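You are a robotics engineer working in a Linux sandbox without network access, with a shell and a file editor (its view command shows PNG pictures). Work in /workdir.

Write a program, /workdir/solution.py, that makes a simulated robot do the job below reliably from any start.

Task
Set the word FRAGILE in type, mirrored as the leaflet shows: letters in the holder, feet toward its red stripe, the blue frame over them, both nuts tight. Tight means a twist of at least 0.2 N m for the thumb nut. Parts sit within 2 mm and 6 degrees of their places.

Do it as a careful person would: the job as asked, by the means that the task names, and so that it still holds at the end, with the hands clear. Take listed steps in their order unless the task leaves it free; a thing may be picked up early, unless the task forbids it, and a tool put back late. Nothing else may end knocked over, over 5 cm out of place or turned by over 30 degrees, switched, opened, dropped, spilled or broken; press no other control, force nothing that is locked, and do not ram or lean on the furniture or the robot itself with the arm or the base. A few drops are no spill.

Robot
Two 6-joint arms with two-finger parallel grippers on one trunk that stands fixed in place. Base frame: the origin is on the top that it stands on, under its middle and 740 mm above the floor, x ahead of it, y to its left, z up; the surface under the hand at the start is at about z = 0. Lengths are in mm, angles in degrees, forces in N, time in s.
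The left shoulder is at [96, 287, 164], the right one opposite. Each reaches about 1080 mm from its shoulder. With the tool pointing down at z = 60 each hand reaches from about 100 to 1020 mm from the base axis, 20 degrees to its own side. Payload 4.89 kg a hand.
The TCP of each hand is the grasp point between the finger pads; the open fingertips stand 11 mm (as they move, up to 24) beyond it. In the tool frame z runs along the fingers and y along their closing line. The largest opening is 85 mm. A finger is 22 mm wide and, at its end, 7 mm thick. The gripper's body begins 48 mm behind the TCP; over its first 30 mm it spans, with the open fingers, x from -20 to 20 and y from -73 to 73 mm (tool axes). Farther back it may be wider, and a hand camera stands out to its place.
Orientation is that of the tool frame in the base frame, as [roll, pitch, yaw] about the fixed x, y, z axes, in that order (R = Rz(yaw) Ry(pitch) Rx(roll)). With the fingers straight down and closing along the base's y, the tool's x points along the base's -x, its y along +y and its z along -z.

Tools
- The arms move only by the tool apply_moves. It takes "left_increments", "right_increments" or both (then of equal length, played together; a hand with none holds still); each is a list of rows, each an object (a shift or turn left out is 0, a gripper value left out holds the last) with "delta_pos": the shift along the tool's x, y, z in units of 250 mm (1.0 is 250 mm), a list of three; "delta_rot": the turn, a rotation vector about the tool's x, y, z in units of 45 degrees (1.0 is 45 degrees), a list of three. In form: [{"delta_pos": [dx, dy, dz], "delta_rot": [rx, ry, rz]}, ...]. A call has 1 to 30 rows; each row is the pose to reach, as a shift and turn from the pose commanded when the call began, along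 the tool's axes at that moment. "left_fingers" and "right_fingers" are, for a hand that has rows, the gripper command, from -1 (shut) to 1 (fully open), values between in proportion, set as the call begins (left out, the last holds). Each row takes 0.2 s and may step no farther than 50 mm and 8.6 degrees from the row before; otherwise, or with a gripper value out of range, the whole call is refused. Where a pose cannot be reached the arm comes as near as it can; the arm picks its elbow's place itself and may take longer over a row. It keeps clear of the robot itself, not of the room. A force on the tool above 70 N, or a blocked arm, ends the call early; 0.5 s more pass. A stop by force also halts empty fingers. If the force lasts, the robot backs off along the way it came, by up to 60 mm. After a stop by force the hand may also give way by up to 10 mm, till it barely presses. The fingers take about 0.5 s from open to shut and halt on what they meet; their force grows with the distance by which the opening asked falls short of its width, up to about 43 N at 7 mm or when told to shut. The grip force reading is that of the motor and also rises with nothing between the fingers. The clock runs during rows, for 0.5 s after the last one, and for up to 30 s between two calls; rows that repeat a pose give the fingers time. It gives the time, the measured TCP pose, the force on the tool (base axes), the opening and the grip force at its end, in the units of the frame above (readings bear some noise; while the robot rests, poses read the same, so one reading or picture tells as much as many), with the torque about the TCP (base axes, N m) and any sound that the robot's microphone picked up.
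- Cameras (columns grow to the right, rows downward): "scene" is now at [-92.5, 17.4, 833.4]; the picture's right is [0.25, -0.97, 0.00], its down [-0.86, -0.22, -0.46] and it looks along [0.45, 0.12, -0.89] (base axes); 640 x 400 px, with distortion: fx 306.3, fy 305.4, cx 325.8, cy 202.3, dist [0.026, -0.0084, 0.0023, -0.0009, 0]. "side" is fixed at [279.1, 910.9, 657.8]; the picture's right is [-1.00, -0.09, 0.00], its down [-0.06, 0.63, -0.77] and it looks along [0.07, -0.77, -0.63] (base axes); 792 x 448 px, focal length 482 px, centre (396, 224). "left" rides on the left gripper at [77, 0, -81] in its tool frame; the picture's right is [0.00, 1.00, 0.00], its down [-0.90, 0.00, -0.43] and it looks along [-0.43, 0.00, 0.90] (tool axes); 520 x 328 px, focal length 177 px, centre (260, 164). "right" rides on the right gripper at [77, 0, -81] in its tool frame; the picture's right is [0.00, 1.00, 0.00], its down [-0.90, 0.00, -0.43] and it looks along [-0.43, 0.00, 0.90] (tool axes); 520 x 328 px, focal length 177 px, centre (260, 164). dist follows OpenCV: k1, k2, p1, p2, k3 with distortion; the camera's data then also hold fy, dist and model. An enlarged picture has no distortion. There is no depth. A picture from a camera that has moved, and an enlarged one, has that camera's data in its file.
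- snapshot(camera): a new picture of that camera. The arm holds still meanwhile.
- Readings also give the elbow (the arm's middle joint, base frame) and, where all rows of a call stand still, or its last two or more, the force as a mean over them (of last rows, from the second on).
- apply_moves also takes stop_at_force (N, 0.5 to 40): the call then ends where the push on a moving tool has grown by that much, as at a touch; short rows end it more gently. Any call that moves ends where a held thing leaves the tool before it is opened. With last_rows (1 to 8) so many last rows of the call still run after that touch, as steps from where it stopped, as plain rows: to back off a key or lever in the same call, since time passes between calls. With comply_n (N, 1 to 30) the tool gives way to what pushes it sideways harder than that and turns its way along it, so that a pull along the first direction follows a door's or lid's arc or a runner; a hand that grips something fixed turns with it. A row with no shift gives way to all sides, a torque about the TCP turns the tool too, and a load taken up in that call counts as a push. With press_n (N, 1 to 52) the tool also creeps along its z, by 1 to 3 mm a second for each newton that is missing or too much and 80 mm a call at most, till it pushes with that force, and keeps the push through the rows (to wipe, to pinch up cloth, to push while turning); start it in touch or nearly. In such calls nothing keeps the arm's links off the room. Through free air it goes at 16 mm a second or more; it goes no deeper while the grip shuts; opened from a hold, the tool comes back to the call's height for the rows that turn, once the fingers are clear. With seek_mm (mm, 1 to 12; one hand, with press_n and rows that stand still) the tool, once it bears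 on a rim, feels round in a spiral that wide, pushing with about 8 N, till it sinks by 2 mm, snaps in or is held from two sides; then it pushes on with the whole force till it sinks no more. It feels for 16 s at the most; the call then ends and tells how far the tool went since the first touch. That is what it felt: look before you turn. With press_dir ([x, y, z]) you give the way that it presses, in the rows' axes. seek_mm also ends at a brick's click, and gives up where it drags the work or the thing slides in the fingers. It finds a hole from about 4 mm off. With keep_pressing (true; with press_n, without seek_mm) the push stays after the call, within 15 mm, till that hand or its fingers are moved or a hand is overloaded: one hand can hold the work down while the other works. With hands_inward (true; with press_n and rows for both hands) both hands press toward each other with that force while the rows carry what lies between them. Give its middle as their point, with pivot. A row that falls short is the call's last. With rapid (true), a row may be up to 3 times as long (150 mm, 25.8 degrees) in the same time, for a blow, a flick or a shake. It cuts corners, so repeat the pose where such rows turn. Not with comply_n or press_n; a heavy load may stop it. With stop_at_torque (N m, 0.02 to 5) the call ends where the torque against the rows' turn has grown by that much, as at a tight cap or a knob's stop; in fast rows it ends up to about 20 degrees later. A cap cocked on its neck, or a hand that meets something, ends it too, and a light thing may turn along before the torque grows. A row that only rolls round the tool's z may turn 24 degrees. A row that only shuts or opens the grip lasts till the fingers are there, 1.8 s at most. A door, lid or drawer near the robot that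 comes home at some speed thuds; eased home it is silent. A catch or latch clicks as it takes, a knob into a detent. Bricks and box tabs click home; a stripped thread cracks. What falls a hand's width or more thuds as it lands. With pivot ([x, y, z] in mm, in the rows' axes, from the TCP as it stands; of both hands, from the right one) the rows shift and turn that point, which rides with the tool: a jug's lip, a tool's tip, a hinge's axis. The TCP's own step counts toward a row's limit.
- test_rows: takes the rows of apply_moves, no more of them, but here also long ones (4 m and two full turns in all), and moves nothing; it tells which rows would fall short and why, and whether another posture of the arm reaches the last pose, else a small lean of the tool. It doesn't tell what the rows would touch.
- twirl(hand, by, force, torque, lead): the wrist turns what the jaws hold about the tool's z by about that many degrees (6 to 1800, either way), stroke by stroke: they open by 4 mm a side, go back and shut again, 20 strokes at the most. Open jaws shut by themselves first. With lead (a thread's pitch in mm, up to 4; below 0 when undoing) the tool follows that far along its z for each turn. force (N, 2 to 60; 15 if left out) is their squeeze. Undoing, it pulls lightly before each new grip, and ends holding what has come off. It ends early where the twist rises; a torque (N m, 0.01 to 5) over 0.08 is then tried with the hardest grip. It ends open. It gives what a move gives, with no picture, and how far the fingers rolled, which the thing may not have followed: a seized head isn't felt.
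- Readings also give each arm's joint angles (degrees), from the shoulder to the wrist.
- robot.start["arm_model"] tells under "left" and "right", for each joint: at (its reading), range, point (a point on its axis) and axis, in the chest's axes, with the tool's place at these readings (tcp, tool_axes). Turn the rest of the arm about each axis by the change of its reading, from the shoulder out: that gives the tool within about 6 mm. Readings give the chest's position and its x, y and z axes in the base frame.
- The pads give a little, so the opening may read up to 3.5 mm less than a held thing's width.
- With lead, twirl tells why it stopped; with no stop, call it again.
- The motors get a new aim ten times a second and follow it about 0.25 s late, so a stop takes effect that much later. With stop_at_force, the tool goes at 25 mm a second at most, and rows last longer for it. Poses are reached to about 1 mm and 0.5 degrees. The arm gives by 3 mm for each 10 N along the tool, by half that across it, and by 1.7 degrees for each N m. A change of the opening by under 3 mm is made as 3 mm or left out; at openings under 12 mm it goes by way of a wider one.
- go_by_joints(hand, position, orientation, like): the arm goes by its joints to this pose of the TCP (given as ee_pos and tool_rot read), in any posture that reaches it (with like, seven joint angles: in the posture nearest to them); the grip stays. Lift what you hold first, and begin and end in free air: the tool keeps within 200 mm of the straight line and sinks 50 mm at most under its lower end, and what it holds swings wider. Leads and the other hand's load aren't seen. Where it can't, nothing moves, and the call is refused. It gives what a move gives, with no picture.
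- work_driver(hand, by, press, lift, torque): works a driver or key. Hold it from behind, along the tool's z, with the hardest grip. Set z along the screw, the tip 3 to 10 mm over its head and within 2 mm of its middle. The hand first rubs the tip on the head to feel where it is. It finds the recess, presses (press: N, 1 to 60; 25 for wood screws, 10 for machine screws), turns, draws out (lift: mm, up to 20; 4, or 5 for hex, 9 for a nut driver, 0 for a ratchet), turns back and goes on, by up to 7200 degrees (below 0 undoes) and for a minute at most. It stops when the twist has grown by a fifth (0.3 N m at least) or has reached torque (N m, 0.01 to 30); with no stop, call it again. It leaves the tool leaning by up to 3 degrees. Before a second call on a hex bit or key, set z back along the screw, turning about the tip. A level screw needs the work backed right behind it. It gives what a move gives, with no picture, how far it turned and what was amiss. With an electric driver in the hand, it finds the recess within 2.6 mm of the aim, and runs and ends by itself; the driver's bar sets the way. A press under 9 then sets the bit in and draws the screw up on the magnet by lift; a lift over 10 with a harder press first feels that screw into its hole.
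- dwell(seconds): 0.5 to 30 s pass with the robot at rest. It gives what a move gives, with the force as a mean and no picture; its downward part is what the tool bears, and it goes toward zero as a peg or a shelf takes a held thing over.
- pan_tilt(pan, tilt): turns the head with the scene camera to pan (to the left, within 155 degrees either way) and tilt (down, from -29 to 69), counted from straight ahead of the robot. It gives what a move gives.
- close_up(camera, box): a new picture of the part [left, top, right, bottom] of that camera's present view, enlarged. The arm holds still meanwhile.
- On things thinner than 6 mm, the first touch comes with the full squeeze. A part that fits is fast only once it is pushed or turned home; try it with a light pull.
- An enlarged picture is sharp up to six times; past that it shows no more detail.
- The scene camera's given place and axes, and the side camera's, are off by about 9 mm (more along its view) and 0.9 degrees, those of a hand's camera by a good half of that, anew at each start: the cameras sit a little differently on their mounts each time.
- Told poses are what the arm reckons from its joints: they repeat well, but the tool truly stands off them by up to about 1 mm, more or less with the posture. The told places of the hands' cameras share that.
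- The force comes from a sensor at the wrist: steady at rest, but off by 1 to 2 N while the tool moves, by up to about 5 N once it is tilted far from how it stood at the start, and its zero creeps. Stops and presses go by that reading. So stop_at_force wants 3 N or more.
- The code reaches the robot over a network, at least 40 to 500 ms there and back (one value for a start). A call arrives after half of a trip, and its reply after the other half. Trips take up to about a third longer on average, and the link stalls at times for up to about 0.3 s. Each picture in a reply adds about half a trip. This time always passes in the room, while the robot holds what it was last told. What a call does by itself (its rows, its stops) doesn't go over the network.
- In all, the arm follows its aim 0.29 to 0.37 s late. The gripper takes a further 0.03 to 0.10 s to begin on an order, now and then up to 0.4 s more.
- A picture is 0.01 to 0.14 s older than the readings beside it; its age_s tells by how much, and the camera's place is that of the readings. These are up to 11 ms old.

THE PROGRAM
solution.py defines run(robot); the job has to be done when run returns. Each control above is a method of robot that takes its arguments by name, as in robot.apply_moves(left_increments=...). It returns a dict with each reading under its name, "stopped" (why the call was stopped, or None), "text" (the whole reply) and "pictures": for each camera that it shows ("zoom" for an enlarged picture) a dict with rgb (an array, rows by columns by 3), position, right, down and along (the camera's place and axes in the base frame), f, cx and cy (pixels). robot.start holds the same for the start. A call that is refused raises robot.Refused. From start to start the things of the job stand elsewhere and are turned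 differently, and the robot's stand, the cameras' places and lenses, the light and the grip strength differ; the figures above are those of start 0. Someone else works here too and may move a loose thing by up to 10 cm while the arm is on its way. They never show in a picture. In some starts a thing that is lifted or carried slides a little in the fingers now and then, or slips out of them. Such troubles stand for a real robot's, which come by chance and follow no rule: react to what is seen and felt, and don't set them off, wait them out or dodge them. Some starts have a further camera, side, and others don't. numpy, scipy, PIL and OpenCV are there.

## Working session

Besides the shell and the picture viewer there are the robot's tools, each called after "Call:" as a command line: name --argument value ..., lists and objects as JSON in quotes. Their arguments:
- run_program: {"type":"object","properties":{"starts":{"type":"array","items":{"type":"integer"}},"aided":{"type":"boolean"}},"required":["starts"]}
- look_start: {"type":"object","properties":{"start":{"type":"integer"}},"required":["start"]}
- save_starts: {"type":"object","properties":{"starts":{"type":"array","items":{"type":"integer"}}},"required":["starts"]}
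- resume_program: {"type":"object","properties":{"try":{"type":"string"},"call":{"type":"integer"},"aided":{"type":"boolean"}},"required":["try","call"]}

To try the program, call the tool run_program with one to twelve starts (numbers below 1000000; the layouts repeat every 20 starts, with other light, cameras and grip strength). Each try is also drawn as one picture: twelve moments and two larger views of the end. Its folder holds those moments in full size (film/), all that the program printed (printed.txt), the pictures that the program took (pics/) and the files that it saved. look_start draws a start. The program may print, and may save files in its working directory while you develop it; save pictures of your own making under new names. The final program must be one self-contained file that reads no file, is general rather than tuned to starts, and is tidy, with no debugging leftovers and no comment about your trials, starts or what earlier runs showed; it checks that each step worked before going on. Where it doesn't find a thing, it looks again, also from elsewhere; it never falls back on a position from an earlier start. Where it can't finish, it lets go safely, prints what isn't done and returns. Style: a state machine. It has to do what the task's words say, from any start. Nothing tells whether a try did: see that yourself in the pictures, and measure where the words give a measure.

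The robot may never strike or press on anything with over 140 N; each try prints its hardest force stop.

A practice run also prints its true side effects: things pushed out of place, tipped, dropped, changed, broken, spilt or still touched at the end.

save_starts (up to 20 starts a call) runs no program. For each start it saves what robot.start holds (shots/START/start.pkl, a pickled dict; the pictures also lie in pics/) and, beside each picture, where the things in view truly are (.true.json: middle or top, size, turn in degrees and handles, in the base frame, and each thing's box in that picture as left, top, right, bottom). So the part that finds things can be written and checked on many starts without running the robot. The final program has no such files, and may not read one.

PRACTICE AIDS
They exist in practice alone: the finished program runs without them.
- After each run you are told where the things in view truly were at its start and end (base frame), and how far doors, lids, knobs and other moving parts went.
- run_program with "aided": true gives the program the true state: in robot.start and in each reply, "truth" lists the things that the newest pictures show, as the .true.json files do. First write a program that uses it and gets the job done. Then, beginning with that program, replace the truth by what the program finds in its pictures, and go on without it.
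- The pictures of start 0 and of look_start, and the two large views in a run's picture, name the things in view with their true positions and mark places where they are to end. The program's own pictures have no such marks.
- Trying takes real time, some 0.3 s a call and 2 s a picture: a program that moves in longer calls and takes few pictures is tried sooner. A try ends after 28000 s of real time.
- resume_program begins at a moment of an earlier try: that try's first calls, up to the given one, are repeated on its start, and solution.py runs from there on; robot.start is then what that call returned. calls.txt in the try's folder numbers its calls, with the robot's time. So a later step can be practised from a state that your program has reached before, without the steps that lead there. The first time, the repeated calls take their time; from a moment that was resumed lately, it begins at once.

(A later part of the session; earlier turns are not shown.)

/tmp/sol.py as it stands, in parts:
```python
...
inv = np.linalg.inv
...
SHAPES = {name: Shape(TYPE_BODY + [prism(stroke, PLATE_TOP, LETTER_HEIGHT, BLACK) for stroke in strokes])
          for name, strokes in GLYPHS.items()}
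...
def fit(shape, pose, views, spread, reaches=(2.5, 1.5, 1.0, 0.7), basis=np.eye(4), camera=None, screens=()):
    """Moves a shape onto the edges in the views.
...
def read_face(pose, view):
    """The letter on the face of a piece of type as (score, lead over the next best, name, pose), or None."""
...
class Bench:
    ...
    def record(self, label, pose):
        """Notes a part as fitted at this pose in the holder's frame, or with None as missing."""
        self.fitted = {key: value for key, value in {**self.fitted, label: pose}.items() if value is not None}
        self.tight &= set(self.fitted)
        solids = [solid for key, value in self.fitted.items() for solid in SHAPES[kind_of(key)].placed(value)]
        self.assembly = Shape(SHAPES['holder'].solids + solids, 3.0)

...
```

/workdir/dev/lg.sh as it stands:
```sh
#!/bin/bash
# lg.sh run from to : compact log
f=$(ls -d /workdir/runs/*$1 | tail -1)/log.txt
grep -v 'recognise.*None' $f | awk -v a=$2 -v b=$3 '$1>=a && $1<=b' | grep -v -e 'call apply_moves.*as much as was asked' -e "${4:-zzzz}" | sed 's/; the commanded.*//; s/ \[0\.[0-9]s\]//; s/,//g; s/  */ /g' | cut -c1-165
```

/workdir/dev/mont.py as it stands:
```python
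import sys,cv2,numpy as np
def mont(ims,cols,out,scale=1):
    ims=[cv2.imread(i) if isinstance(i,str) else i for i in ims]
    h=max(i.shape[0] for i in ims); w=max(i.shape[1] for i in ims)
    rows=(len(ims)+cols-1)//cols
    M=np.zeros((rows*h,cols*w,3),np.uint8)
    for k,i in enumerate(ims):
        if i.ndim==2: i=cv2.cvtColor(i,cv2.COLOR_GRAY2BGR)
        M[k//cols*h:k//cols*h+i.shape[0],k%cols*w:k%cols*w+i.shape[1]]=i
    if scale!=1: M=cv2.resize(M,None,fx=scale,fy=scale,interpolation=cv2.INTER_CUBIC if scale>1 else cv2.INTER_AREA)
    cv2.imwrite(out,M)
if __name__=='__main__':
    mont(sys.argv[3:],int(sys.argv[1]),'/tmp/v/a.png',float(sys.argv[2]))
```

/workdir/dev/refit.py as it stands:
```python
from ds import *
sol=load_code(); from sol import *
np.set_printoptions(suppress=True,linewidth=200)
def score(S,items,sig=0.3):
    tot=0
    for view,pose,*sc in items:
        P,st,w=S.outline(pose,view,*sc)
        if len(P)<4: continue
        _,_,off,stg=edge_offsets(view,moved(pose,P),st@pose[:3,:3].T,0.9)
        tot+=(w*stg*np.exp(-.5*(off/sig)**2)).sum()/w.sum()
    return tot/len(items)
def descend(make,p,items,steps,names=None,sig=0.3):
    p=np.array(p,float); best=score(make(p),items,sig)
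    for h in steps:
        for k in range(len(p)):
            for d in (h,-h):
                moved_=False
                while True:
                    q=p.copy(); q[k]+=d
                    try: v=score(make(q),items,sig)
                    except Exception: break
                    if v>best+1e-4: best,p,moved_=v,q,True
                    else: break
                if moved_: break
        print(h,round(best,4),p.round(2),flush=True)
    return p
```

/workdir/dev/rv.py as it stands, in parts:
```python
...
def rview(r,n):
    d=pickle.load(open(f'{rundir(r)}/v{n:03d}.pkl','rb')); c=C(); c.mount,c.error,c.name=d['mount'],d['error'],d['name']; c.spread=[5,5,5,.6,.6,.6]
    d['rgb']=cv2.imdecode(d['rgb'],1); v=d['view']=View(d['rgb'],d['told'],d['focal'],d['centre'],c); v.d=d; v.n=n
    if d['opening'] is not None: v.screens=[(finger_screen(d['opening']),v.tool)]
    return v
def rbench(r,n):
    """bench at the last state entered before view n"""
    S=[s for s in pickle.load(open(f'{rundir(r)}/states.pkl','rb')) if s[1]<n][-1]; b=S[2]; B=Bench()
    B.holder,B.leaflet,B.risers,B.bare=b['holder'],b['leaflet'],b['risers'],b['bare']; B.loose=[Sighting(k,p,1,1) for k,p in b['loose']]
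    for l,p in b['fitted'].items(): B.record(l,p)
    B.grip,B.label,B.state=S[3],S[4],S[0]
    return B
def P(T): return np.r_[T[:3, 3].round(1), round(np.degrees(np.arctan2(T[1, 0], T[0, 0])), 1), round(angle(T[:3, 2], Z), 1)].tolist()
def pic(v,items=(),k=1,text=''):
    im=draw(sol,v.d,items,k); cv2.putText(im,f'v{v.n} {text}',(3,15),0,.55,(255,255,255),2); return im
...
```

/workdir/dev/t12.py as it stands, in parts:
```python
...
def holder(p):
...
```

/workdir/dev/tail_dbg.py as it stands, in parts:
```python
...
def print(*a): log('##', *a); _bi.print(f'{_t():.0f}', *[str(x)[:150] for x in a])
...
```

```bash
cd /workdir; dev/lg.sh 018_start142 0 420 'set_fingers\|travel\|recognise'| head -230
```

```text
 0.0 SURVEY 
 21.4 TAKE_STOCK 
 38.6 calibrate v13 0.93 [-0.68 -0.76 1.47 -0.35 0.38 0.35]
 46.7 holder_views [14 15] [295.7 17.4 0.0 -88.6 0.0] [1.1s]
 46.7 CHOOSE 
 46.7 best E left E cost 1.5 w 24.8 grasp [190.6 52.3 38.1 90.6 179.8] goal [293.9 89.4 14.0 -88.6 0.0]
 46.7 INSPECT 
 59.9 APPROACH 
 59.9 best E left E cost 1.4 w 24.8 grasp [191.2 52.7 38.0 91.1 179.9] goal [293.9 89.4 14.0 -88.6 0.0]
 66.1 refit [16 17] E [191.1 52.8 -0.1 -88.9 0.1] -> E [191.0 52.5 -0.3 -88.3 0.1] sh 0.70 ev 121
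 66.1 best E left E cost 1.1 w 24.8 grasp [190.9 52.5 37.8 91.7 179.9] goal [293.9 89.4 14.0 -88.6 0.0]
 66.1 PICK 
 71.8 feel False to [190.9 52.5 37.8 91.7 179.9] at [190.8 52.1 37.9 91.8 179.8] F [ 0.8 0. -0.2]
 73.5 CARRY E
 76.9 ALIGN E
 76.9 see_held v18 [293.1 91.8 63.0 -88.8 3.6] sh 0.85 in tool [ -0.1 -0. 36.8 0.1 176.2 0.1]
 76.9 see_holder v18 [294.6 17.3 -1.6 -88.6 0.4] sh 0.81
 78.4 see_held v19 [293.0 84.8 61.3 -88.7 3.9] sh 0.95 in tool [ -1.7 -0.1 38.6 -0. -179.5 -0.2]
 78.4 see_holder v19 [294.5 17.3 -1.4 -88.6 0.4] sh 0.77
 79.9 see_held v20 [293.1 89.2 60.7 -88.1 0.4] sh 0.91 in tool [ -1.8 -0. 38.9 -0.1 -179.4 -0.3]
 79.9 see_holder v20 [294.6 17.4 -1.5 -88.6 0.3] sh 0.83
 79.9 INSERT E
 82.7 feel False to [293.4 90.6 62.3 91.2 179.1] at [293.1 90.1 61.9 91.3 178.9] F [ 0. -0.6 -0.1]
 85.4 feel False to [293.4 90.6 49.8 91.2 179.1] at [293.8 89.8 52.3 91.4 179.2] F [ 1.1 -3.4 5.2]
 89.0 CHECK E
 89.0 see_holder v21 [294.6 17.5 -0.9 -88.6 0.3] sh 0.82
 89.0 seated E [21] [-71.9 0.3 13.6 0.4 0.3]
 89.0 CHOOSE E
 89.0 best L left L cost 1.7 w 24.8 grasp [377.3 93.4 38.2 97.1 180.0] goal [293.5 65.5 14.0 -88.6 0.0]
 89.0 INSPECT 
 93.3 APPROACH 
 93.3 best L left L cost 2.0 w 24.8 grasp [376.7 92.7 38.0 97.1 180.0] goal [293.5 65.5 14.0 -88.6 0.0]
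 99.1 refit [22 23] L [376.7 92.7 -0.1 97.1 0.0] -> L [376.2 92.8 0.5 97.4 0.2] sh 0.56 ev 69
 99.1 best L left L cost 1.7 w 24.8 grasp [376.1 92.7 38.7 97.4 179.8] goal [293.5 65.5 14.0 -88.6 0.0]
 99.1 PICK 
 104.9 feel False to [376.1 92.7 38.7 97.4 179.8] at [375.8 93.5 38.6 97.3 179.7] F [ 0. -0.3 -0.4]
 106.6 CARRY L
 115.0 ALIGN L
 115.0 see_held v24 [294.1 67.3 60.1 -88.7 0.1] sh 0.90 in tool [ 0.6 0.1 39.8 179.9 -0.1 -0. ]
 115.0 see_holder v24 [296.2 17.8 -0.5 -88.7 0.1] sh 0.75
 116.5 see_held v25 [295.2 65.5 61.5 -88.2 0.2] sh 0.90 in tool [ 1. 0.1 40.2 179.8 -0.1 -0.1]
 116.5 see_holder v25 [296.2 17.6 -0.8 -88.6 0.1] sh 0.77
 116.5 INSERT L
 119.3 feel False to [294.6 64.2 63.6 -88.9 179.7] at [294.9 64.0 64.2 -88.8 179.6] F [0.2 0.1 0. ]
 122.0 feel False to [294.6 64.2 51.1 -88.9 179.7] at [294.7 65.0 52.8 -88.6 179.6] F [-0.9 4. 5.6]
 125.6 CHECK L
 125.6 see_holder v26 [296.1 17.6 -0.8 -88.7 0.1] sh 0.73
 125.6 seated L [26] [-47.7 0.3 13.1 -0.1 0.4]
 125.6 CHOOSE L
 125.6 best R left R cost 2.7 w 24.8 grasp [331.7 317.7 38.1 -92.2 179.9] goal [297.3 -30.4 14.0 -88.7 0.0]
 125.6 INSPECT 
 130.3 APPROACH 
 130.3 best R left R cost 2.8 w 24.8 grasp [327.6 315.3 43.8 -92.1 179.9] goal [297.3 -30.4 14.0 -88.7 0.0]
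 136.3 refit [27 28] R [327.6 315.3 5.7 -92.1 0.1] -> R [328.2 315.6 6.0 -91.9 0.1] sh 0.83 ev 170
 136.3 refit [27 28] I [331.9 375.7 0.0 -85.0 0.1] -> I [328.2 373.4 5.6 -84.8 0.1] sh 0.77 ev 120
 136.3 refit [27 28] G [280.1 266.6 -0.0 145.5 0.2] -> G [277.2 264.9 5.6 146.1 0.1] sh 0.80 ev 150
 136.3 best R left R cost 2.4 w 24.8 grasp [328.2 315.5 44.2 -91.9 179.9] goal [297.3 -30.4 14.0 -88.7 0.0]
 136.3 PICK 
 142.0 feel False to [328.2 315.5 44.2 -91.9 179.9] at [328.0 315.5 43.9 -91.9 179.9] F [0.7 0.1 0.5]
 143.7 CARRY R
 148.2 ALIGN R
 148.2 see_held v29 [296.4 -28.5 61.4 -88.9 0.1] sh 0.90 in tool [ 0.7 -0. 38.8 179.9 -0.1 0.2]
 148.2 see_holder v29 [296.6 17.6 -0.1 -88.5 0.3] sh 0.73
 149.7 see_held v30 [298.4 -30.4 62.3 -88.4 0.1] sh 0.86 in tool [ 0.7 -0. 38.8 179.9 -0. 0.6]
 149.7 see_holder v30 [296.6 17.5 -0.4 -88.6 0.2] sh 0.78
 149.7 INSERT R
 152.6 feel False to [296.7 -31.6 62.3 -88.6 179.5] at [297.4 -31.6 62.5 -88.4 179.5] F [ 0.7 0. -0.3]
 155.3 feel False to [296.7 -31.6 49.8 -88.6 179.5] at [297.2 -31.3 52.1 -88.8 179.9] F [-0.1 4.2 5.6]
 158.9 CHECK R
 158.9 see_holder v31 [296.7 17.2 -0.2 -88.6 0.1] sh 0.74
 158.9 seated R [31] [47.7 0.0 13.4 -0.5 0.1]
 158.9 CHOOSE R
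 158.9 best F right F cost 3.0 w 24.8 grasp [188.2 177.1 38.1 -57.6 179.9] goal [298.5 -54.8 14.0 -88.6 0.0]
 158.9 INSPECT 
 186.6 calibrate v32 0.93 [-2.53 0.38 -0.45 -0.11 -0.22 -0.06]
 186.6 APPROACH 
 186.6 best F right F cost 1.7 w 24.8 grasp [189.3 175.5 38.2 122.3 180.0] goal [298.5 -54.8 14.0 -88.6 0.0]
 193.5 refit [33 34] F [189.2 175.4 0.1 -57.7 0.0] -> F [188.7 175.9 0.1 -56.4 0.1] sh 0.68 ev 109
 193.5 best F right F cost 1.3 w 24.8 grasp [188.7 175.8 38.2 123.6 179.9] goal [298.5 -54.8 14.0 -88.6 0.0]
 193.5 PICK 
 199.2 feel False to [188.7 175.8 38.2 123.6 179.9] at [188.6 175.9 38.0 123.4 179.9] F [0. 0.1 0.5]
 201.1 CARRY F
 205.2 ALIGN F
 205.2 see_held v35 [298.8 -53.5 62.3 -88.3 0.3] sh 0.86 in tool [ 0.1 -0. 37.3 0. 179.7 -0. ]
 205.2 see_holder v35 [295.1 17.5 0.9 -88.6 0.1] sh 0.78
 206.6 see_held v36 [296.9 -53.6 62.6 -88.4 1.7] sh 0.85 in tool [ -0.1 -0. 37. -0.1 178.2 -0.2]
 206.6 see_holder v36 [295.2 17.4 1.2 -88.4 0.1] sh 0.78
 208.1 see_held v37 [297.5 -52.6 62.8 -88.7 2.5] sh 0.82 in tool [ 0.2 0. 36.5 0.1 176. -0.2]
 208.1 see_holder v37 [295.3 17.4 0.9 -88.6 0.1] sh 0.76
 209.6 see_held v38 [297.5 -58.7 60.5 -88.6 3.7] sh 0.91 in tool [ -1.2 -0.1 38.3 -0.3 -179.9 -0.1]
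 209.6 see_holder v38 [295.2 17.3 0.7 -88.6 0.1] sh 0.75
 211.1 INSERT F
 213.6 feel False to [296.9 -55.0 62.6 91.4 179.8] at [297.2 -54.8 62.1 91.4 179.8] F [-0.5 0.7 0.7]
 216.7 feel True to [296.9 -55.0 50.1 91.4 179.8] at [297.3 -54.9 52.0 91.4 179.9] F [0.2 0.4 1.4]
 219.9 CHECK F
 219.9 see_holder v39 [295.2 17.4 0.4 -88.6 0.2] sh 0.75
 219.9 seated F [39] [72.7 0.0 13.7 0.1 1.3]
 219.9 CHOOSE F
 219.9 best I right I cost 1.8 w 24.8 grasp [328.2 373.3 43.8 95.2 179.9] goal [294.6 41.4 14.0 -88.6 0.0]
 219.9 INSPECT 
 224.1 APPROACH 
 224.1 best I right I cost 2.0 w 24.8 grasp [328.4 372.8 44.1 94.9 180.0] goal [294.6 41.4 14.0 91.4 0.0]
 229.9 refit [40 41] I [328.4 372.8 5.9 94.9 0.0] -> I [328.2 373.0 5.5 95.0 0.2] sh 0.55 ev 59
 229.9 refit [40 41] letter [316.7 419.0 10.2 -94.4 90.1] -> letter [317.0 419.7 9.1 -150.4 90.0] sh 0.55 ev 26
 229.9 refit [40 41] T [271.2 375.7 -0.0 -93.2 0.1] -> T [267.5 373.1 4.8 -93.1 0.1] sh 0.77 ev 136
 229.9 best I right I cost 1.7 w 24.8 grasp [328.1 372.9 43.6 95.0 179.8] goal [294.6 41.4 14.0 91.4 0.0]
 229.9 PICK 
 235.9 feel False to [328.1 372.9 43.6 95.0 179.8] at [328.2 372.7 43.2 94.8 179.7] F [-0.2 0.3 0.6]
 238.0 CARRY I
 241.2 call apply_moves stopped in row 4 (right hand): the held thing left the tool
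 241.2 ## CARRY: the right arm stopped: stopped in row 4 (right hand): the held thing left the tool
 241.2 RECOVER I
 241.2 SURVEY I
 254.4 TAKE_STOCK I
 282.6 holder_views [58 59] [295.9 18.0 0.0 -88.6 0.0] [1.6s]
 282.6 seated E [58 59] [-72.5 0.3 13.6 1.7 2.2]
 282.6 seated L [58 59] False
 282.6 seated I [58 59] False
 282.6 seated R [58 59] False
 282.6 seated F [58 59] [72.8 -0.3 13.5 1.1 1.2]
 282.6 CHOOSE I
 282.6 best L left L cost 1.2 w 24.8 grasp [292.4 66.0 55.9 91.0 174.3] goal [294.8 66.0 14.0 -88.6 0.0]
 282.6 INSPECT 
 300.6 APPROACH 
 300.6 best L left L cost 1.2 w 24.8 grasp [293.7 65.9 50.8 91.2 178.3] goal [294.8 66.0 14.0 -88.6 0.0]
 306.6 refit [60 61] L [292.6 66.2 12.6 -88.8 1.7] -> L [293.6 64.0 13.3 -88.6 2.9] sh 0.68 ev 99
 306.6 best L left L cost 0.8 w 24.8 grasp [293.9 65.9 51.4 91.4 177.1] goal [294.8 66.0 14.0 -88.6 0.0]
 306.6 PICK 
 312.3 feel False to [293.9 65.9 51.4 91.4 177.1] at [294.3 66.2 51.5 91.2 177.0] F [0.1 0. 0.2]
 314.0 CARRY L
 316.8 ALIGN L
 316.8 see_held v62 [293.7 64.8 61.6 -88.5 2.3] sh 0.95 in tool [ -2.1 0.2 38.4 -0.1 177.7 -0.2]
 316.8 see_holder v62 [294.6 17.7 -0.7 -88.6 0.3] sh 0.68
 318.3 see_held v63 [293.8 66.0 62.5 -88.5 0.7] sh 0.94 in tool [ -2.4 0.2 38.5 0. 177.2 -0.2]
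 318.3 see_holder v63 [294.9 17.6 -0.9 -88.5 0.3] sh 0.67
 318.3 INSERT L
 321.2 feel False to [294.4 67.7 61.5 91.4 177.6] at [295.0 67.6 61.2 91.6 177.7] F [ 0.1 -0.3 -0.6]
 323.9 feel False to [294.4 67.7 49.0 91.4 177.6] at [294.4 66.6 51.5 91.5 177.3] F [-1.1 -1.6 5.1]
 327.5 CHECK L
 327.5 see_holder v64 [294.8 18.0 -0.3 -88.6 0.2] sh 0.73
 327.5 seated L [64] [-47.2 0.1 13.2 0.2 0.7]
 327.5 CHOOSE L
 327.5 best I left I cost 3.1 w 24.8 grasp [330.4 356.9 38.2 94.9 179.9] goal [294.2 42.0 14.0 91.4 0.0]
 327.5 INSPECT 
 331.8 APPROACH 
 331.8 best I right I cost 3.1 w 24.8 grasp [326.1 353.7 43.7 -85.4 179.9] goal [294.2 42.0 14.0 -88.6 0.0]
 359.2 refit [65 66] I [326.1 353.7 5.6 -85.4 0.1] -> I [327.6 353.7 5.6 -85.0 0.1] sh 0.77 ev 125
 359.2 refit [65 66] T [271.3 376.3 -0.0 -93.1 0.1] -> T [269.1 373.2 5.6 -93.3 0.1] sh 0.78 ev 119
 359.2 best I right I cost 1.5 w 24.8 grasp [327.7 353.8 43.8 -85.0 179.9] goal [294.2 42.0 14.0 -88.6 0.0]
 359.2 PICK 
 364.9 feel False to [327.7 353.8 43.8 -85.0 179.9] at [327.0 354.1 44.1 -85.0 179.9] F [0.5 0.6 0.7]
 366.6 CARRY I
 370.9 ALIGN I
 370.9 see_held v67 [294.7 42.1 61.6 -88.7 0.4] sh 0.89 in tool [ 0.2 0.1 38.5 179.9 0.1 0.5]
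 370.9 see_holder v67 [296.6 16.5 0.1 -88.6 0.1] sh 0.79
 372.4 see_held v68 [296.7 41.5 61.3 -88.7 0.1] sh 0.94 in tool [ 0.4 0.1 38.7 179.9 0.1 0.9]
 372.4 see_holder v68 [296.6 16.7 -0.2 -88.7 0.1] sh 0.76
 373.9 see_held v69 [295.6 41.4 62.5 -88.8 0.4] sh 0.87 in tool [ 0.3 0.1 38.5 179.9 0.2 0.2]
 373.9 see_holder v69 [296.6 16.8 0.0 -88.6 0.1] sh 0.79
 373.9 INSERT I
 376.8 feel False to [295.0 39.7 62.5 -88.3 179.5] at [294.6 40.2 62.6 -88.2 179.3] F [-0.4 0.5 1. ]
 379.5 feel False to [295.0 39.7 50.0 -88.3 179.5] at [294.9 40.5 52.1 -88.3 179.6] F [-0.8 2.9 4.3]
 383.1 CHECK I
 383.1 see_holder v70 [296.6 16.7 -0.2 -88.6 0.1] sh 0.74
 383.1 seated I [70] [-23.9 0.1 13.7 0.0 0.2]
 383.1 CHOOSE I
 383.1 best G right G cost 2.3 w 24.8 grasp [280.2 267.2 38.1 -34.3 179.8] goal [296.6 16.7 14.0 -88.6 0.0]
 383.1 INSPECT 
 385.9 APPROACH 
 385.9 best G right G cost 2.2 w 24.8 grasp [278.0 264.0 44.2 146.0 180.0] goal [296.6 16.7 14.0 -88.6 0.0]
 392.2 refit [71 72] G [278.0 264.0 6.0 146.0 0.0] -> G [277.3 264.3 5.9 146.9 0.1] sh 0.72 ev 131
 392.2 best G right G cost 1.8 w 24.8 grasp [277.4 264.2 44.1 146.9 179.9] goal [296.6 16.7 14.0 -88.6 0.0]
 392.2 PICK 
 398.1 feel False to [277.4 264.2 44.1 146.9 179.9] at [277.9 263.8 43.8 147.0 179.8] F [-0.1 -0.2 0.9]
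 399.9 CARRY G
 405.9 ALIGN G
 405.9 see_held v73 [297.3 17.6 61.5 -88.7 0.7] sh 0.94 in tool [ -0.1 0. 38.2 180. -0.1 1.2]
 405.9 see_holder v73 [296.5 16.9 0.0 -88.6 0.2] sh 0.73
 407.6 see_held v74 [296.3 17.0 62.5 -88.4 0.3] sh 0.90 in tool [ -0.3 0. 37.9 179.9 -0.2 1.8]
 407.6 see_holder v74 [296.6 16.5 0.3 -88.6 0.2] sh 0.68
 407.6 INSERT G
 410.5 feel False to [295.8 16.7 62.3 -88.7 178.6] at [296.0 16.4 62.6 -88.5 178.5] F [ 0.6 -0.1 0.3]
 413.3 feel False to [295.8 16.7 49.8 -88.7 178.6] at [296.2 17.5 52.1 -88.5 178.9] F [-1.6 2.1 6.1]
 417.1 CHECK G
 417.1 see_holder v75 [296.6 16.6 -0.3 -88.5 0.2] sh 0.72
 417.1 seated G [75] [-0.1 0.2 13.4 0.6 0.5]
 417.1 CHOOSE G
 417.1 SEARCH 
 417.1 INSPECT 
```

```bash
cd /workdir/dev; export OMP_NUM_THREADS=1; cat ds.py | head -60; cat truth.py | head -40; cat > t20.py <<'E'
from rv import *
r='018_start142'
vs=[rview(r,n) for n in (58,59)]
B=rbench(r,60)
B0=rbench(r,58)
for l,p in B0.fitted.items(): B.record(l,p)
ims=[pic(v,[(SHAPES[l],B.holder@p) for l,p in B.fitted.items()],2) for v in vs]+[pic(v,[],2) for v in vs]
mont(ims,2,'/tmp/v/a.png')
for l in B.fitted:
    screens=B.screens(but=l)+[(SHAPES['holder'],B.holder)]
    f=fit(SHAPES[l],B.holder@B.fitted[l],vs,(1.5,1.5,1.2,1.5,1.5,2),screens=screens)
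    print(l,P(inv(B.holder)@f.pose),round(f.share,2),[ (lambda x: x and (round(x[0],2),round(x[1],2),x[2]))(read_face(f.pose,v)) for v in vs])
E
rm -f /tmp/v/a.png; python t20.py
```

```text
import glob,pickle,sys,numpy as np,cv2,time
from mont import mont
def load_code(upto=99):
    src=''.join(open(f).read() for f in sorted(glob.glob('/workdir/dev/parts/*.py')) if int(f.split('/')[-1][:2])<=upto)
    open('/tmp/sol.py','w').write(src); sys.path.insert(0,'/tmp')
    import sol; return sol
FILES={int(f.split('start')[1].split('/')[0]):f for f in sorted(glob.glob('/workdir/runs/*/data.pkl'))}
class Cam:
    def __init__(s): s.error=np.eye(4)
def data(sol,s):
    D=pickle.load(open(FILES[s],'rb')); D['cams']={n:Cam() for n in('scene','left','right')}
    for d in D['tiles']+D['views']: d['view']=sol.View(d['rgb'],d['told'],d['focal'],d['centre'],D['cams'][d.get('hand','scene')])
    D['all']={}
    for t in D['truth']+[t for v in D['views'] for t in v['truth']]: D['all'].setdefault((t['name'],tuple(np.round(np.array(t['centre'])/15)) if 'nut' in t['name'] else 0),t)
    return D
def proj(d,P):
    q=(np.atleast_2d(P)-d['told'][:3,3])@d['told'][:3,:3]
    return q[:,:2]/q[:,2:]*d['focal']+d['centre']
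def crop(rgb,uv,r):
    return cv2.getRectSubPix(np.ascontiguousarray(rgb[...,::-1]),(2*r,2*r),(float(uv[0]),float(uv[1])))
def draw(sol,d,items,k=1,gain=True):
    im=d['rgb'][...,::-1].astype(np.float32)
    if gain: im=255*np.clip(im/np.percentile(im,99),0,1)**0.75
    im=cv2.resize(np.ascontiguousarray(im.astype(np.uint8)),None,fx=k,fy=k,interpolation=cv2.INTER_CUBIC)
    for (shape,pose,*sc),col in zip(items,[(0,0,255),(0,255,255),(255,0,255)]*9):
        P,_,w=shape.outline(pose,d['view'],*sc)
        for u in d['view'].pixels(sol.moved(pose,P))*k-0.5: cv2.circle(im,(int(u[0]*16),int(u[1]*16)),10,col,-1,cv2.LINE_AA,4)
    return im
def calibrated(sol,s):
    """dataset with finger-calibrated hand cameras and screens"""
    D=data(sol,s); mount=sol.twist(np.array([77.08,0,-81.61,-19.99,-19.99,88.37])); scr=sol.finger_screen(85.)
    for n in('left','right'):
        cam=D['cams'][n]; cam.mount=sol.twist(np.mean([sol.untwist(sol.inv(d['tool'])@d['told']) for d in D['views'] if d['hand']==n],0)); cam.spread=[5,5,5,.6,.6,.6]
        d=[d for d in D['views'] if d['tag']=='holder' and d['hand']==n][0]
        D[n+'share']=sol.calibrate(sol.View(d['rgb'],d['told'],d['focal'],d['centre'],cam),85.)
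    D['cams']['scene'].spread=[20,20,20,.08,.08,.9]
    for d in D['views']: d['view'].screens=[(scr,d['view'].tool)]
    return D
import json,glob
def truth(start):
    th={}
    for f in glob.glob(f'/workdir/shots/{start%20}/pics/*.true.json'):
        for t in json.load(open(f))['things']: th[(t['name'],tuple(t['centre']))]=t
    return list(th.values())
E [-72.5, 0.3, 13.6, 1.7, 2.2] 0.66 [(np.float64(0.87), np.float64(0.17), 'E'), (np.float64(0.8), np.float64(0.21), 'E')]
F [72.8, -0.3, 13.6, 1.7, 1.4] 0.56 [(np.float64(0.89), np.float64(0.1), 'F'), (np.float64(0.9), np.float64(0.1), 'F')]
L [-46.9, 0.2, 14.0, 2.6, 1.0] 0.61 [None, None]
R [49.2, -0.2, 13.7, 1.9, 0.8] 0.67 [None, None]
```

View /tmp/v/a.png

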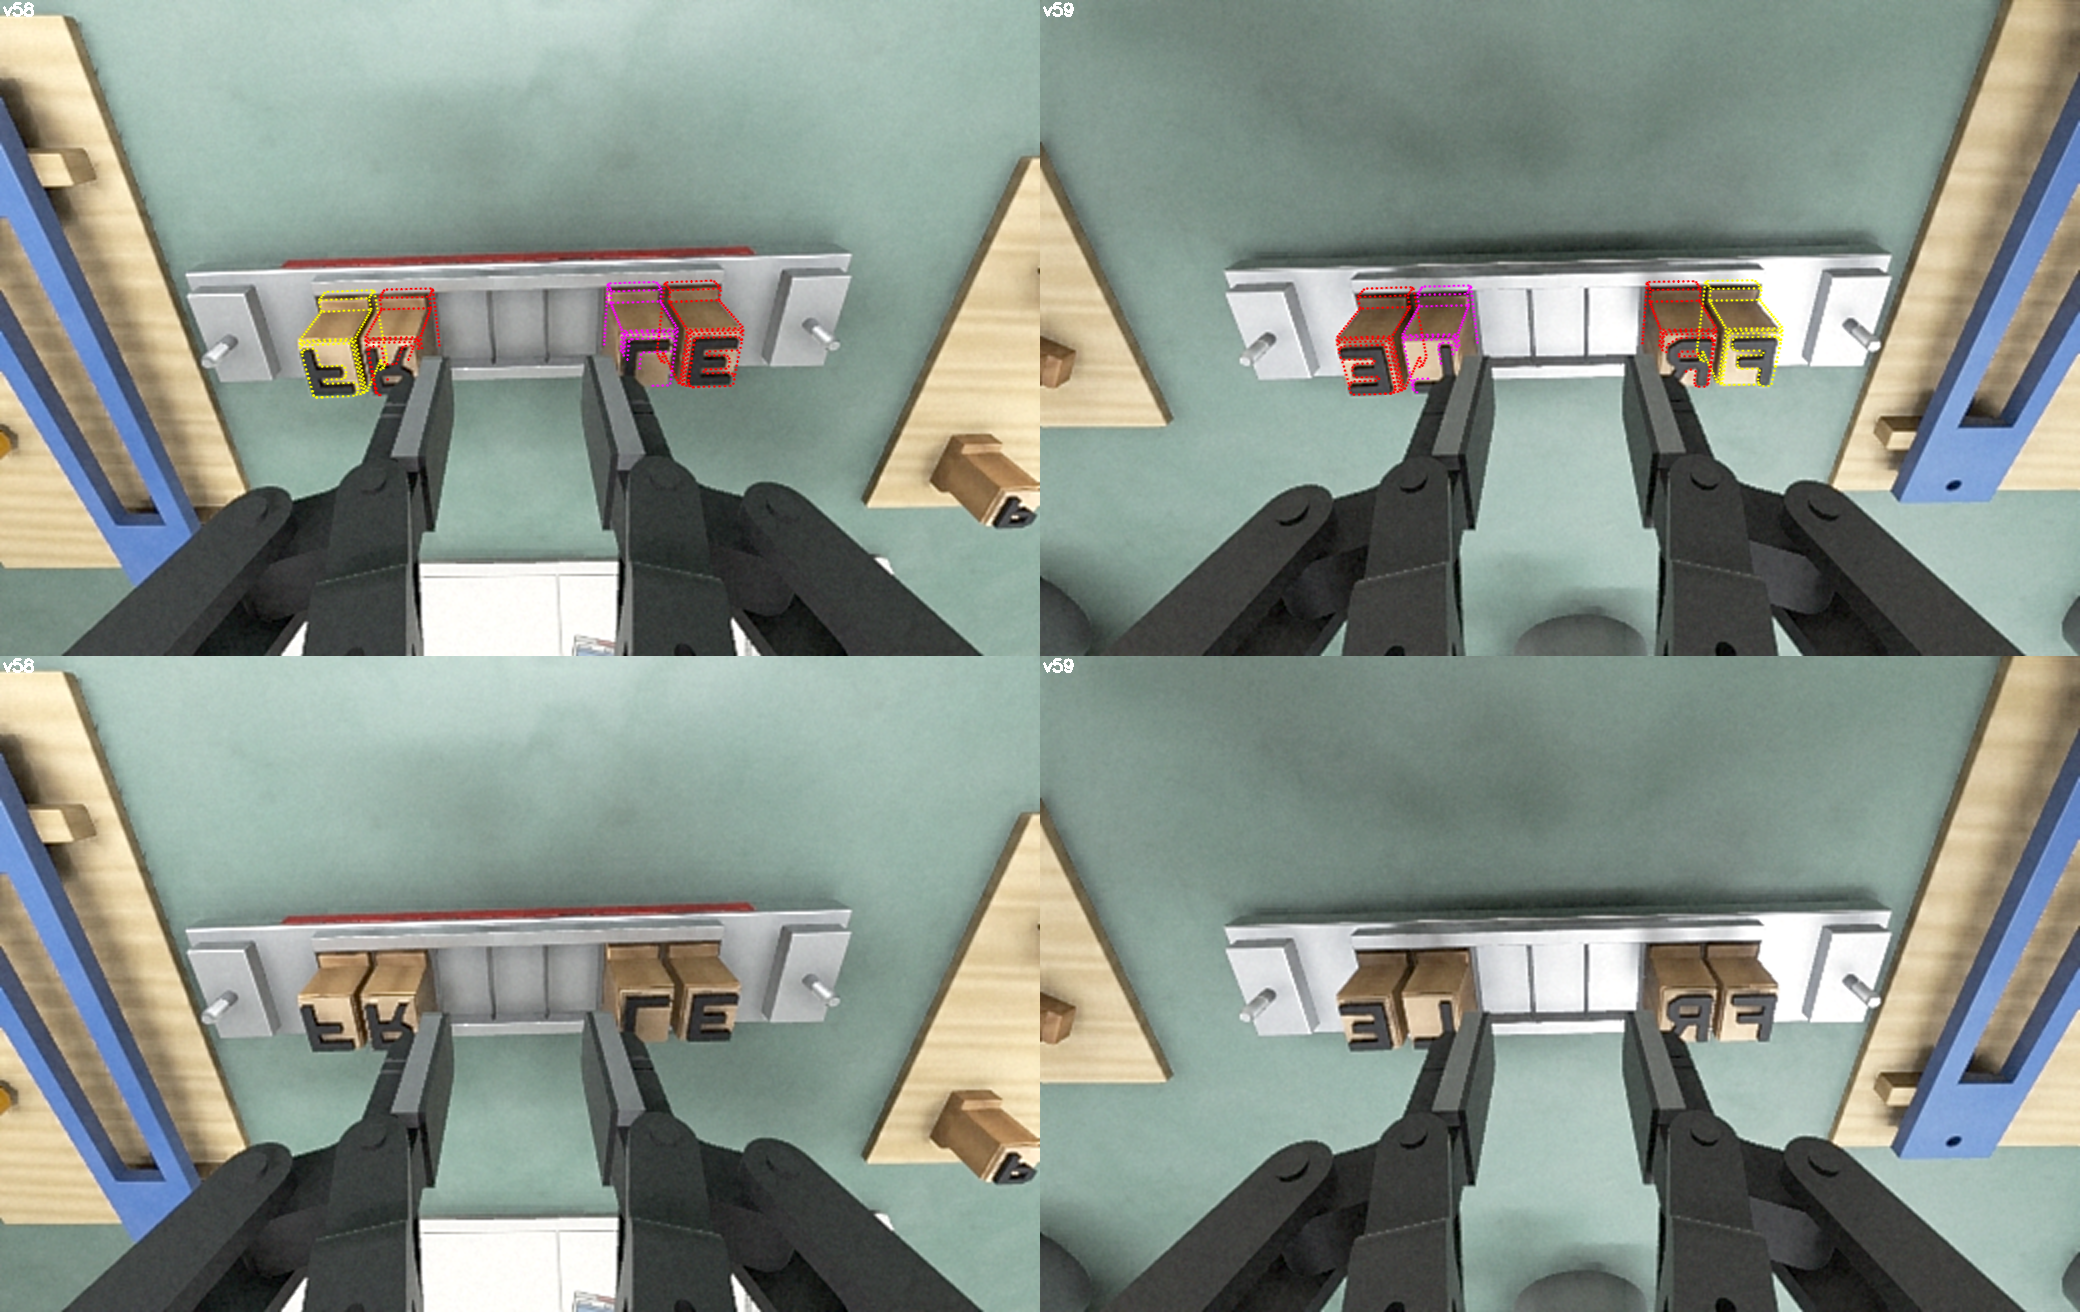

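```bash
cd /workdir; dev/lg.sh 018_start142 417 845 'set_fingers\|travel\|see_holder\|calibrate\|PICK\|APPROACH'| awk '!(/recognise/ && /v([0-9]+)/ && /xxxx/)' | head -150
```

```text
 417.1 CHECK G
 417.1 seated G [75] [-0.1 0.2 13.4 0.6 0.5]
 417.1 CHOOSE G
 417.1 SEARCH 
 417.1 INSPECT 
 421.4 recognise v76 [324. 434. 3.] -> letter [317.5 420.2 9.6 -42.0 90.0] sh 0.88 ev 119 [1.1s]
 448.9 refit [76 77] letter [317.5 420.2 9.6 -42.0 90.0] -> letter [315.1 420.8 10.5 56.2 90.0] sh 0.77 ev 101
 448.9 best A left None cost 18.2 w 24.8 grasp [329.7 449.9 29.8 -116.9 135.1] goal [480.0 400.0 0.0 -60.0 0.0]
 460.5 refit [77 76 78] A [314.5 419.9 10.1 76.5 89.9] -> A [316.3 419.6 10.9 -19.7 90.0] sh 0.68 ev 84
 460.5 best A left None cost 17.4 w 24.8 grasp [331.1 450.0 29.8 -115.9 135.0] goal [480.0 400.0 0.0 -60.0 0.0]
 466.5 feel False to [331.1 450.0 29.8 -115.9 135.0] at [331.4 449.7 29.6 -115.8 135.0] F [ 1.5 -1.2 0.9]
 468.2 CARRY 
 474.7 call apply_moves stopped in row 13 (left hand): the held thing left the tool
 474.7 ## CARRY: the left arm stopped: stopped in row 13 (left hand): the held thing left the tool
 474.7 RECOVER 
 474.7 SURVEY 
 482.9 TAKE_STOCK 
 509.6 holder_views [95 96] [295.7 18.3 0.0 -88.6 0.0] [1.5s]
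 509.6 seated E [95 96] [-72.5 0.2 13.5 2.1 2.9]
 509.6 seated L [95 96] [-47.8 0.0 13.7 2.6 1.0]
 509.6 seated I [95 96] False
 509.6 seated G [95 96] False
 509.6 seated F [95 96] [72.9 -0.3 13.3 1.4 2.1]
 509.6 recognise v92 [ 363. -257. 3.] -> nut [366.0 -259.8 6.1 -1.4 0.0] sh 0.85 ev 59
 509.6 recognise v92 [ 279. -310. 3.] -> nut [282.9 -308.8 6.8 1.7 38.8] sh 0.84 ev 46
 509.6 recognise v84 [380. 252. 3.] -> P [392.0 258.4 -0.1 -88.2 0.1] sh 0.72 ev 131
 509.6 recognise v83 [409. 344. 3.] -> letter [412.7 356.4 10.2 -26.9 90.0] sh 0.79 ev 99
 509.6 recognise v84 [265. 363. 3.] -> T [271.2 374.2 -0.1 -93.0 0.1] sh 0.76 ev 135
 509.6 recognise v88 [284. 25. 17.] -> G [301.7 17.5 5.7 -88.6 3.0] sh 0.76 ev 127
 509.6 recognise v88 [284. -28. 17.] -> R [300.7 -30.7 5.9 -89.2 0.1] sh 0.68 ev 109
 509.6 recognise v88 [280. 41. 17.] -> I [299.0 41.6 6.0 91.4 0.0] sh 0.69 ev 90
 509.6 recognise v89 [263. -64. 3.] -> letter [264.3 -54.1 12.4 -5.2 71.1] sh 0.70 ev 52
 509.6 CHOOSE 
 509.6 SEARCH 
 509.6 INSPECT 
 527.8 recognise v97 [429. 355. 3.] -> letter [407.5 356.2 14.2 78.1 89.9] sh 0.85 ev 109
 541.9 refit [97 98] letter [407.5 356.2 14.2 78.1 89.9] -> letter [408.0 356.5 16.0 13.5 89.9] sh 0.85 ev 79
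 541.9 CHOOSE 
 541.9 SEARCH 
 541.9 INSPECT 
 555.6 recognise v99 [301. 18. 17.] -> G [297.2 16.8 15.2 -88.6 0.6] sh 0.89 ev 165
 555.6 best G left G cost 0.8 w 24.8 grasp [297.1 17.1 53.4 -88.6 179.4] goal [295.7 18.3 14.0 -88.6 0.0]
 559.9 refit [99 100] G [297.2 16.8 15.2 -88.6 0.6] -> G [297.0 17.1 14.0 -88.6 0.5] sh 0.80 ev 154
 559.9 refit [99 100] R [300.7 -30.7 5.9 -89.2 0.1] -> R [297.9 -30.5 13.7 -89.0 0.4] sh 0.82 ev 163
 559.9 refit [99 100] I [299.0 41.6 6.0 91.4 0.0] -> I [295.6 44.6 10.8 91.4 3.4] sh 0.73 ev 115
 559.9 refit [99 100] letter [264.3 -54.1 12.4 -5.2 71.1] -> letter [271.3 -55.6 10.2 4.5 67.4] sh 0.43 ev 9
 559.9 best G left G cost 0.8 w 24.8 grasp [296.9 17.4 52.1 -88.6 179.5] goal [295.7 18.3 14.0 -88.6 0.0]
 565.7 feel False to [296.9 17.4 52.1 -88.6 179.5] at [297.0 17.2 52.3 -88.5 179.4] F [0.3 0.3 0.2]
 567.6 CARRY G
 570.5 ALIGN G
 570.5 see_held v101 [296.8 19.4 61.7 -88.5 0.7] sh 0.90 in tool [ -0. 0. 38.8 179.9 -0. 1.3]
 572.0 see_held v102 [296.5 18.5 61.2 -88.4 0.2] sh 0.90 in tool [ 0.1 0. 39. 179.9 -0.1 1.5]
 573.5 see_held v103 [295.8 16.5 62.3 -88.9 0.8] sh 0.91 in tool [ 0.1 -0. 39.1 179.8 -0.1 1.1]
 574.9 see_held v104 [297.0 18.0 62.0 -88.5 0.3] sh 0.91 in tool [ 0.2 0. 39.2 179.8 -0.1 1.5]
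 576.4 INSERT G
 579.1 feel False to [295.8 17.2 62.3 -88.7 178.9] at [295.9 17.1 62.1 -88.8 179.0] F [ 0.1 -0.2 -0.6]
 581.8 feel False to [295.8 17.2 49.8 -88.7 178.9] at [295.8 17.5 52.2 -88.9 179.1] F [-2.1 1.4 5.7]
 585.4 CHECK G
 585.4 seated G [105] [-0.1 0.1 13.4 -0.2 0.1]
 585.4 CHOOSE G
 585.4 best R left R cost 0.8 w 24.8 grasp [297.8 -30.7 51.9 -89.0 179.6] goal [297.6 -30.7 14.0 -88.6 0.0]
 585.4 INSPECT 
 589.7 recognise v106 [298. -31. 17.] -> R [298.8 -31.6 13.7 -89.1 2.7] sh 0.82 ev 139
 589.7 best R left R cost 1.2 w 24.8 grasp [297.0 -31.4 51.8 90.9 177.3] goal [297.6 -30.7 14.0 -88.6 0.0]
 595.9 refit [106 107] R [298.8 -31.6 13.7 -89.1 2.7] -> R [298.5 -30.9 13.9 -87.2 3.5] sh 0.79 ev 151
 595.9 refit [106 107] I [295.6 44.6 10.8 91.4 3.4] -> I [293.8 42.0 12.5 92.1 1.9] sh 0.84 ev 64
 595.9 refit [106 107] letter [271.3 -55.6 10.2 4.5 67.4] -> letter [274.4 -61.1 9.5 8.5 67.8] sh 0.41 ev 15
 595.9 best R left R cost 0.8 w 24.8 grasp [296.1 -30.6 52.0 92.8 176.5] goal [297.6 -30.7 14.0 -88.6 0.0]
 601.6 feel False to [296.1 -30.6 52.0 92.8 176.5] at [296.0 -30.9 52.1 93.0 176.6] F [-0.5 0.1 -0.1]
 603.3 CARRY R
 606.1 ALIGN R
 606.1 see_held v108 [296.2 -31.1 62.6 -88.5 0.4] sh 0.90 in tool [ -0. -0.1 37.3 -0.1 -179.8 -0.2]
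 606.1 INSERT R
 609.0 feel False to [297.3 -31.0 60.9 91.2 179.4] at [297.9 -31.0 61.2 91.0 179.6] F [ 0.7 0.2 -0.2]
 611.8 feel True to [297.3 -31.0 48.4 91.2 179.4] at [298.0 -31.4 51.8 91.0 179.7] F [-0.4 -0.4 0.9]
 615.0 CHECK R
 615.0 seated R [109] [48.3 0.3 13.4 -0.3 0.3]
 615.0 CHOOSE R
 615.0 best I left I cost 0.8 w 24.8 grasp [294.5 40.9 50.7 92.1 178.1] goal [294.4 41.6 14.0 91.5 0.0]
 615.0 INSPECT 
 619.3 recognise v110 [294. 41. 17.] -> I [298.8 40.4 9.4 -88.4 1.6] sh 0.78 ev 103
 619.3 CHOOSE 
 619.3 best A left None cost 16.9 w 24.8 grasp [442.1 354.5 29.8 176.4 135.0] goal [540.0 400.0 0.0 30.0 0.0]
 619.3 INSPECT 
 624.5 recognise v111 [426. 355. 3.] -> letter [408.7 355.9 15.9 175.4 90.0] sh 0.85 ev 109 [1.3s]
 631.8 refit [111 112] letter [408.7 355.9 15.9 175.4 90.0] -> letter [408.7 356.0 16.3 162.7 90.0] sh 0.62 ev 57
 631.8 best A left None cost 17.4 w 24.8 grasp [441.3 354.5 29.8 176.2 135.1] goal [540.0 400.0 0.0 30.0 0.0]
 631.8 best A right None cost 13.3 w 24.8 grasp [426.7 355.5 32.4 176.2 164.9] goal [484.4 351.0 10.3 30.0 90.0] [2.0s]
 664.6 refit [112 111 113] A [407.7 356.8 16.2 -7.0 89.9] -> A [408.6 355.0 16.9 18.5 90.0] sh 0.71 ev 71
 664.6 best A right None cost 11.5 w 24.8 grasp [427.6 353.9 32.4 176.5 165.0] goal [484.4 351.0 10.3 30.0 90.0]
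 671.0 feel False to [427.6 353.9 32.4 176.5 165.0] at [427.0 354.5 32.4 176.7 165.0] F [-0.8 0. 0.4]
 672.7 CARRY 
 676.3 SET_DOWN 
 676.3 ## SET_DOWN: the part isn't seen in the fingers
 676.3 RECOVER 
 678.4 call apply_moves stopped in row 2 (right hand): the held thing left the tool
 678.4 ## RECOVER: the right arm stopped: stopped in row 2 (right hand): the held thing left the tool
 678.4 RECOVER 
 678.4 SURVEY 
 690.6 TAKE_STOCK 
 719.4 holder_views [131 132] [296.1 17.9 0.0 -88.6 0.0] [2.1s]
 719.4 seated E [131 132] [-72.8 0.1 13.3 1.4 2.8]
 719.4 seated L [131 132] False
 719.4 seated G [131 132] [1.1 0.1 13.4 0.5 1.5]
 719.4 seated R [131 132] False
 719.4 seated F [131 132] [72.9 -0.5 13.3 1.6 1.9]
 719.4 recognise v128 [ 363. -257. 3.] -> nut [366.5 -260.4 6.1 -2.0 0.0] sh 0.83 ev 57
 719.4 recognise v128 [ 279. -312. 3.] -> nut [282.3 -308.5 8.8 -0.7 39.5] sh 0.82 ev 44
 719.4 recognise v120 [380. 252. 3.] -> P [392.4 258.1 -0.1 -88.6 0.1] sh 0.71 ev 128
 719.4 recognise v120 [265. 361. 3.] -> T [271.5 373.9 -0.1 -93.1 0.1] sh 0.75 ev 131
 719.4 recognise v119 [550. 392. 3.] -> A [586.1 414.2 10.1 79.3 90.0] sh 0.70 ev 119 [1.0s]
 719.4 recognise v124 [282. 54. 17.] -> L [294.6 62.4 17.4 -89.6 6.3] sh 0.66 ev 97
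 719.4 recognise v124 [284. -28. 17.] -> R [297.5 -27.6 16.1 -88.6 5.2] sh 0.70 ev 118
 719.4 recognise v124 [280. 39. 17.] -> I [298.4 41.0 17.4 -88.8 9.4] sh 0.73 ev 97
 719.4 recognise v125 [263. -52. 3.] -> letter [281.5 -48.1 35.3 2.1 175.1] sh 0.68 ev 49 [1.0s]
 719.4 CHOOSE 
 719.4 best I left I cost 1.3 w 24.8 grasp [292.2 41.0 55.0 91.2 170.6] goal [295.5 41.9 14.0 -88.6 0.0]
 719.4 INSPECT 
 737.9 recognise v133 [295. 41. 17.] -> I [295.1 41.6 13.6 -88.3 0.6] sh 0.83 ev 117
 737.9 best I left I cost 1.1 w 24.8 grasp [295.2 42.0 51.8 91.7 179.4] goal [295.5 41.9 14.0 -88.6 0.0]
 744.1 refit [133 134] I [295.1 41.6 13.6 -88.3 0.6] -> I [294.0 39.4 14.4 -88.4 4.4] sh 0.64 ev 84
 744.1 refit [133 134] L [294.6 62.4 17.4 -89.6 6.3] -> L [295.9 64.0 15.2 -88.8 5.9] sh 0.68 ev 111
 744.1 refit [133 134] R [297.5 -27.6 16.1 -88.6 5.2] -> R [298.1 -26.2 14.6 -88.1 5.1] sh 0.70 ev 114
 744.1 best I left I cost 0.8 w 24.8 grasp [295.0 42.1 52.5 91.6 175.6] goal [295.5 41.9 14.0 -88.6 0.0]
 750.0 feel False to [295.0 42.1 52.5 91.6 175.6] at [294.8 42.6 52.3 91.7 175.7] F [ 0.7 -0.7 -0.7]
 751.7 CARRY I
 754.5 ALIGN I
 754.5 see_held v135 [294.8 41.7 61.4 -88.8 3.2] sh 0.92 in tool [ -2.3 0.3 39.2 -0.2 176.7 -0.6]
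 756.1 see_held v136 [294.1 42.4 61.3 -88.5 1.3] sh 0.93 in tool [ -3. 0.4 39.8 -0.5 176. -1.1]
 756.1 INSERT I
 759.0 feel False to [295.3 44.9 64.2 91.7 176.2] at [295.0 44.5 63.5 91.9 176.2] F [-0.1 0.5 -0.7]
 761.7 feel True to [295.3 44.9 51.7 91.7 176.2] at [295.7 43.4 56.0 91.7 175.6] F [-0.1 -2.8 -1.4]
 764.9 CHECK I
 764.9 seated I [137] [-23.0 0.2 14.3 0.3 0.7]
 764.9 CHOOSE I
 764.9 best L left L cost 1.6 w 24.8 grasp [293.3 66.9 53.1 -88.8 174.1] goal [293.8 66.5 14.0 -88.6 0.0]
 764.9 INSPECT 
 769.2 recognise v138 [295. 65. 17.] -> L [296.8 64.6 11.8 -88.8 2.1] sh 0.80 ev 122
 769.2 best L left L cost 1.2 w 24.8 grasp [295.5 65.0 50.0 -88.8 177.9] goal [293.8 66.5 14.0 -88.6 0.0]
 775.4 refit [138 139] L [296.8 64.6 11.8 -88.8 2.1] -> L [295.2 66.1 12.2 -88.1 0.7] sh 0.83 ev 153
 775.4 best L left L cost 0.8 w 24.8 grasp [295.2 66.6 50.4 -88.1 179.3] goal [293.8 66.5 14.0 -88.6 0.0]
 781.3 feel False to [295.2 66.6 50.4 -88.1 179.3] at [295.2 66.8 51.1 -88.2 179.2] F [ 0.1 -0.5 -0.5]
 783.0 CARRY L
 785.8 ALIGN L
 785.8 see_held v140 [294.5 66.7 61.2 -88.6 0.7] sh 0.94 in tool [ -0.6 0. 38.3 180. 0.1 1. ]
 787.3 see_held v141 [294.8 66.2 62.5 -88.7 0.4] sh 0.89 in tool [ -0.6 0.1 38.2 179.9 0.1 0.8]
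 787.3 INSERT L
 790.2 feel False to [294.9 65.8 61.6 -88.3 179.3] at [295.1 65.5 61.7 -88.6 179.1] F [-0.7 0.5 -0.2]
 792.9 feel False to [294.9 65.8 49.1 -88.3 179.3] at [294.9 66.1 51.0 -88.3 179.6] F [-0.6 4.5 6.1]
 796.5 CHECK L
```

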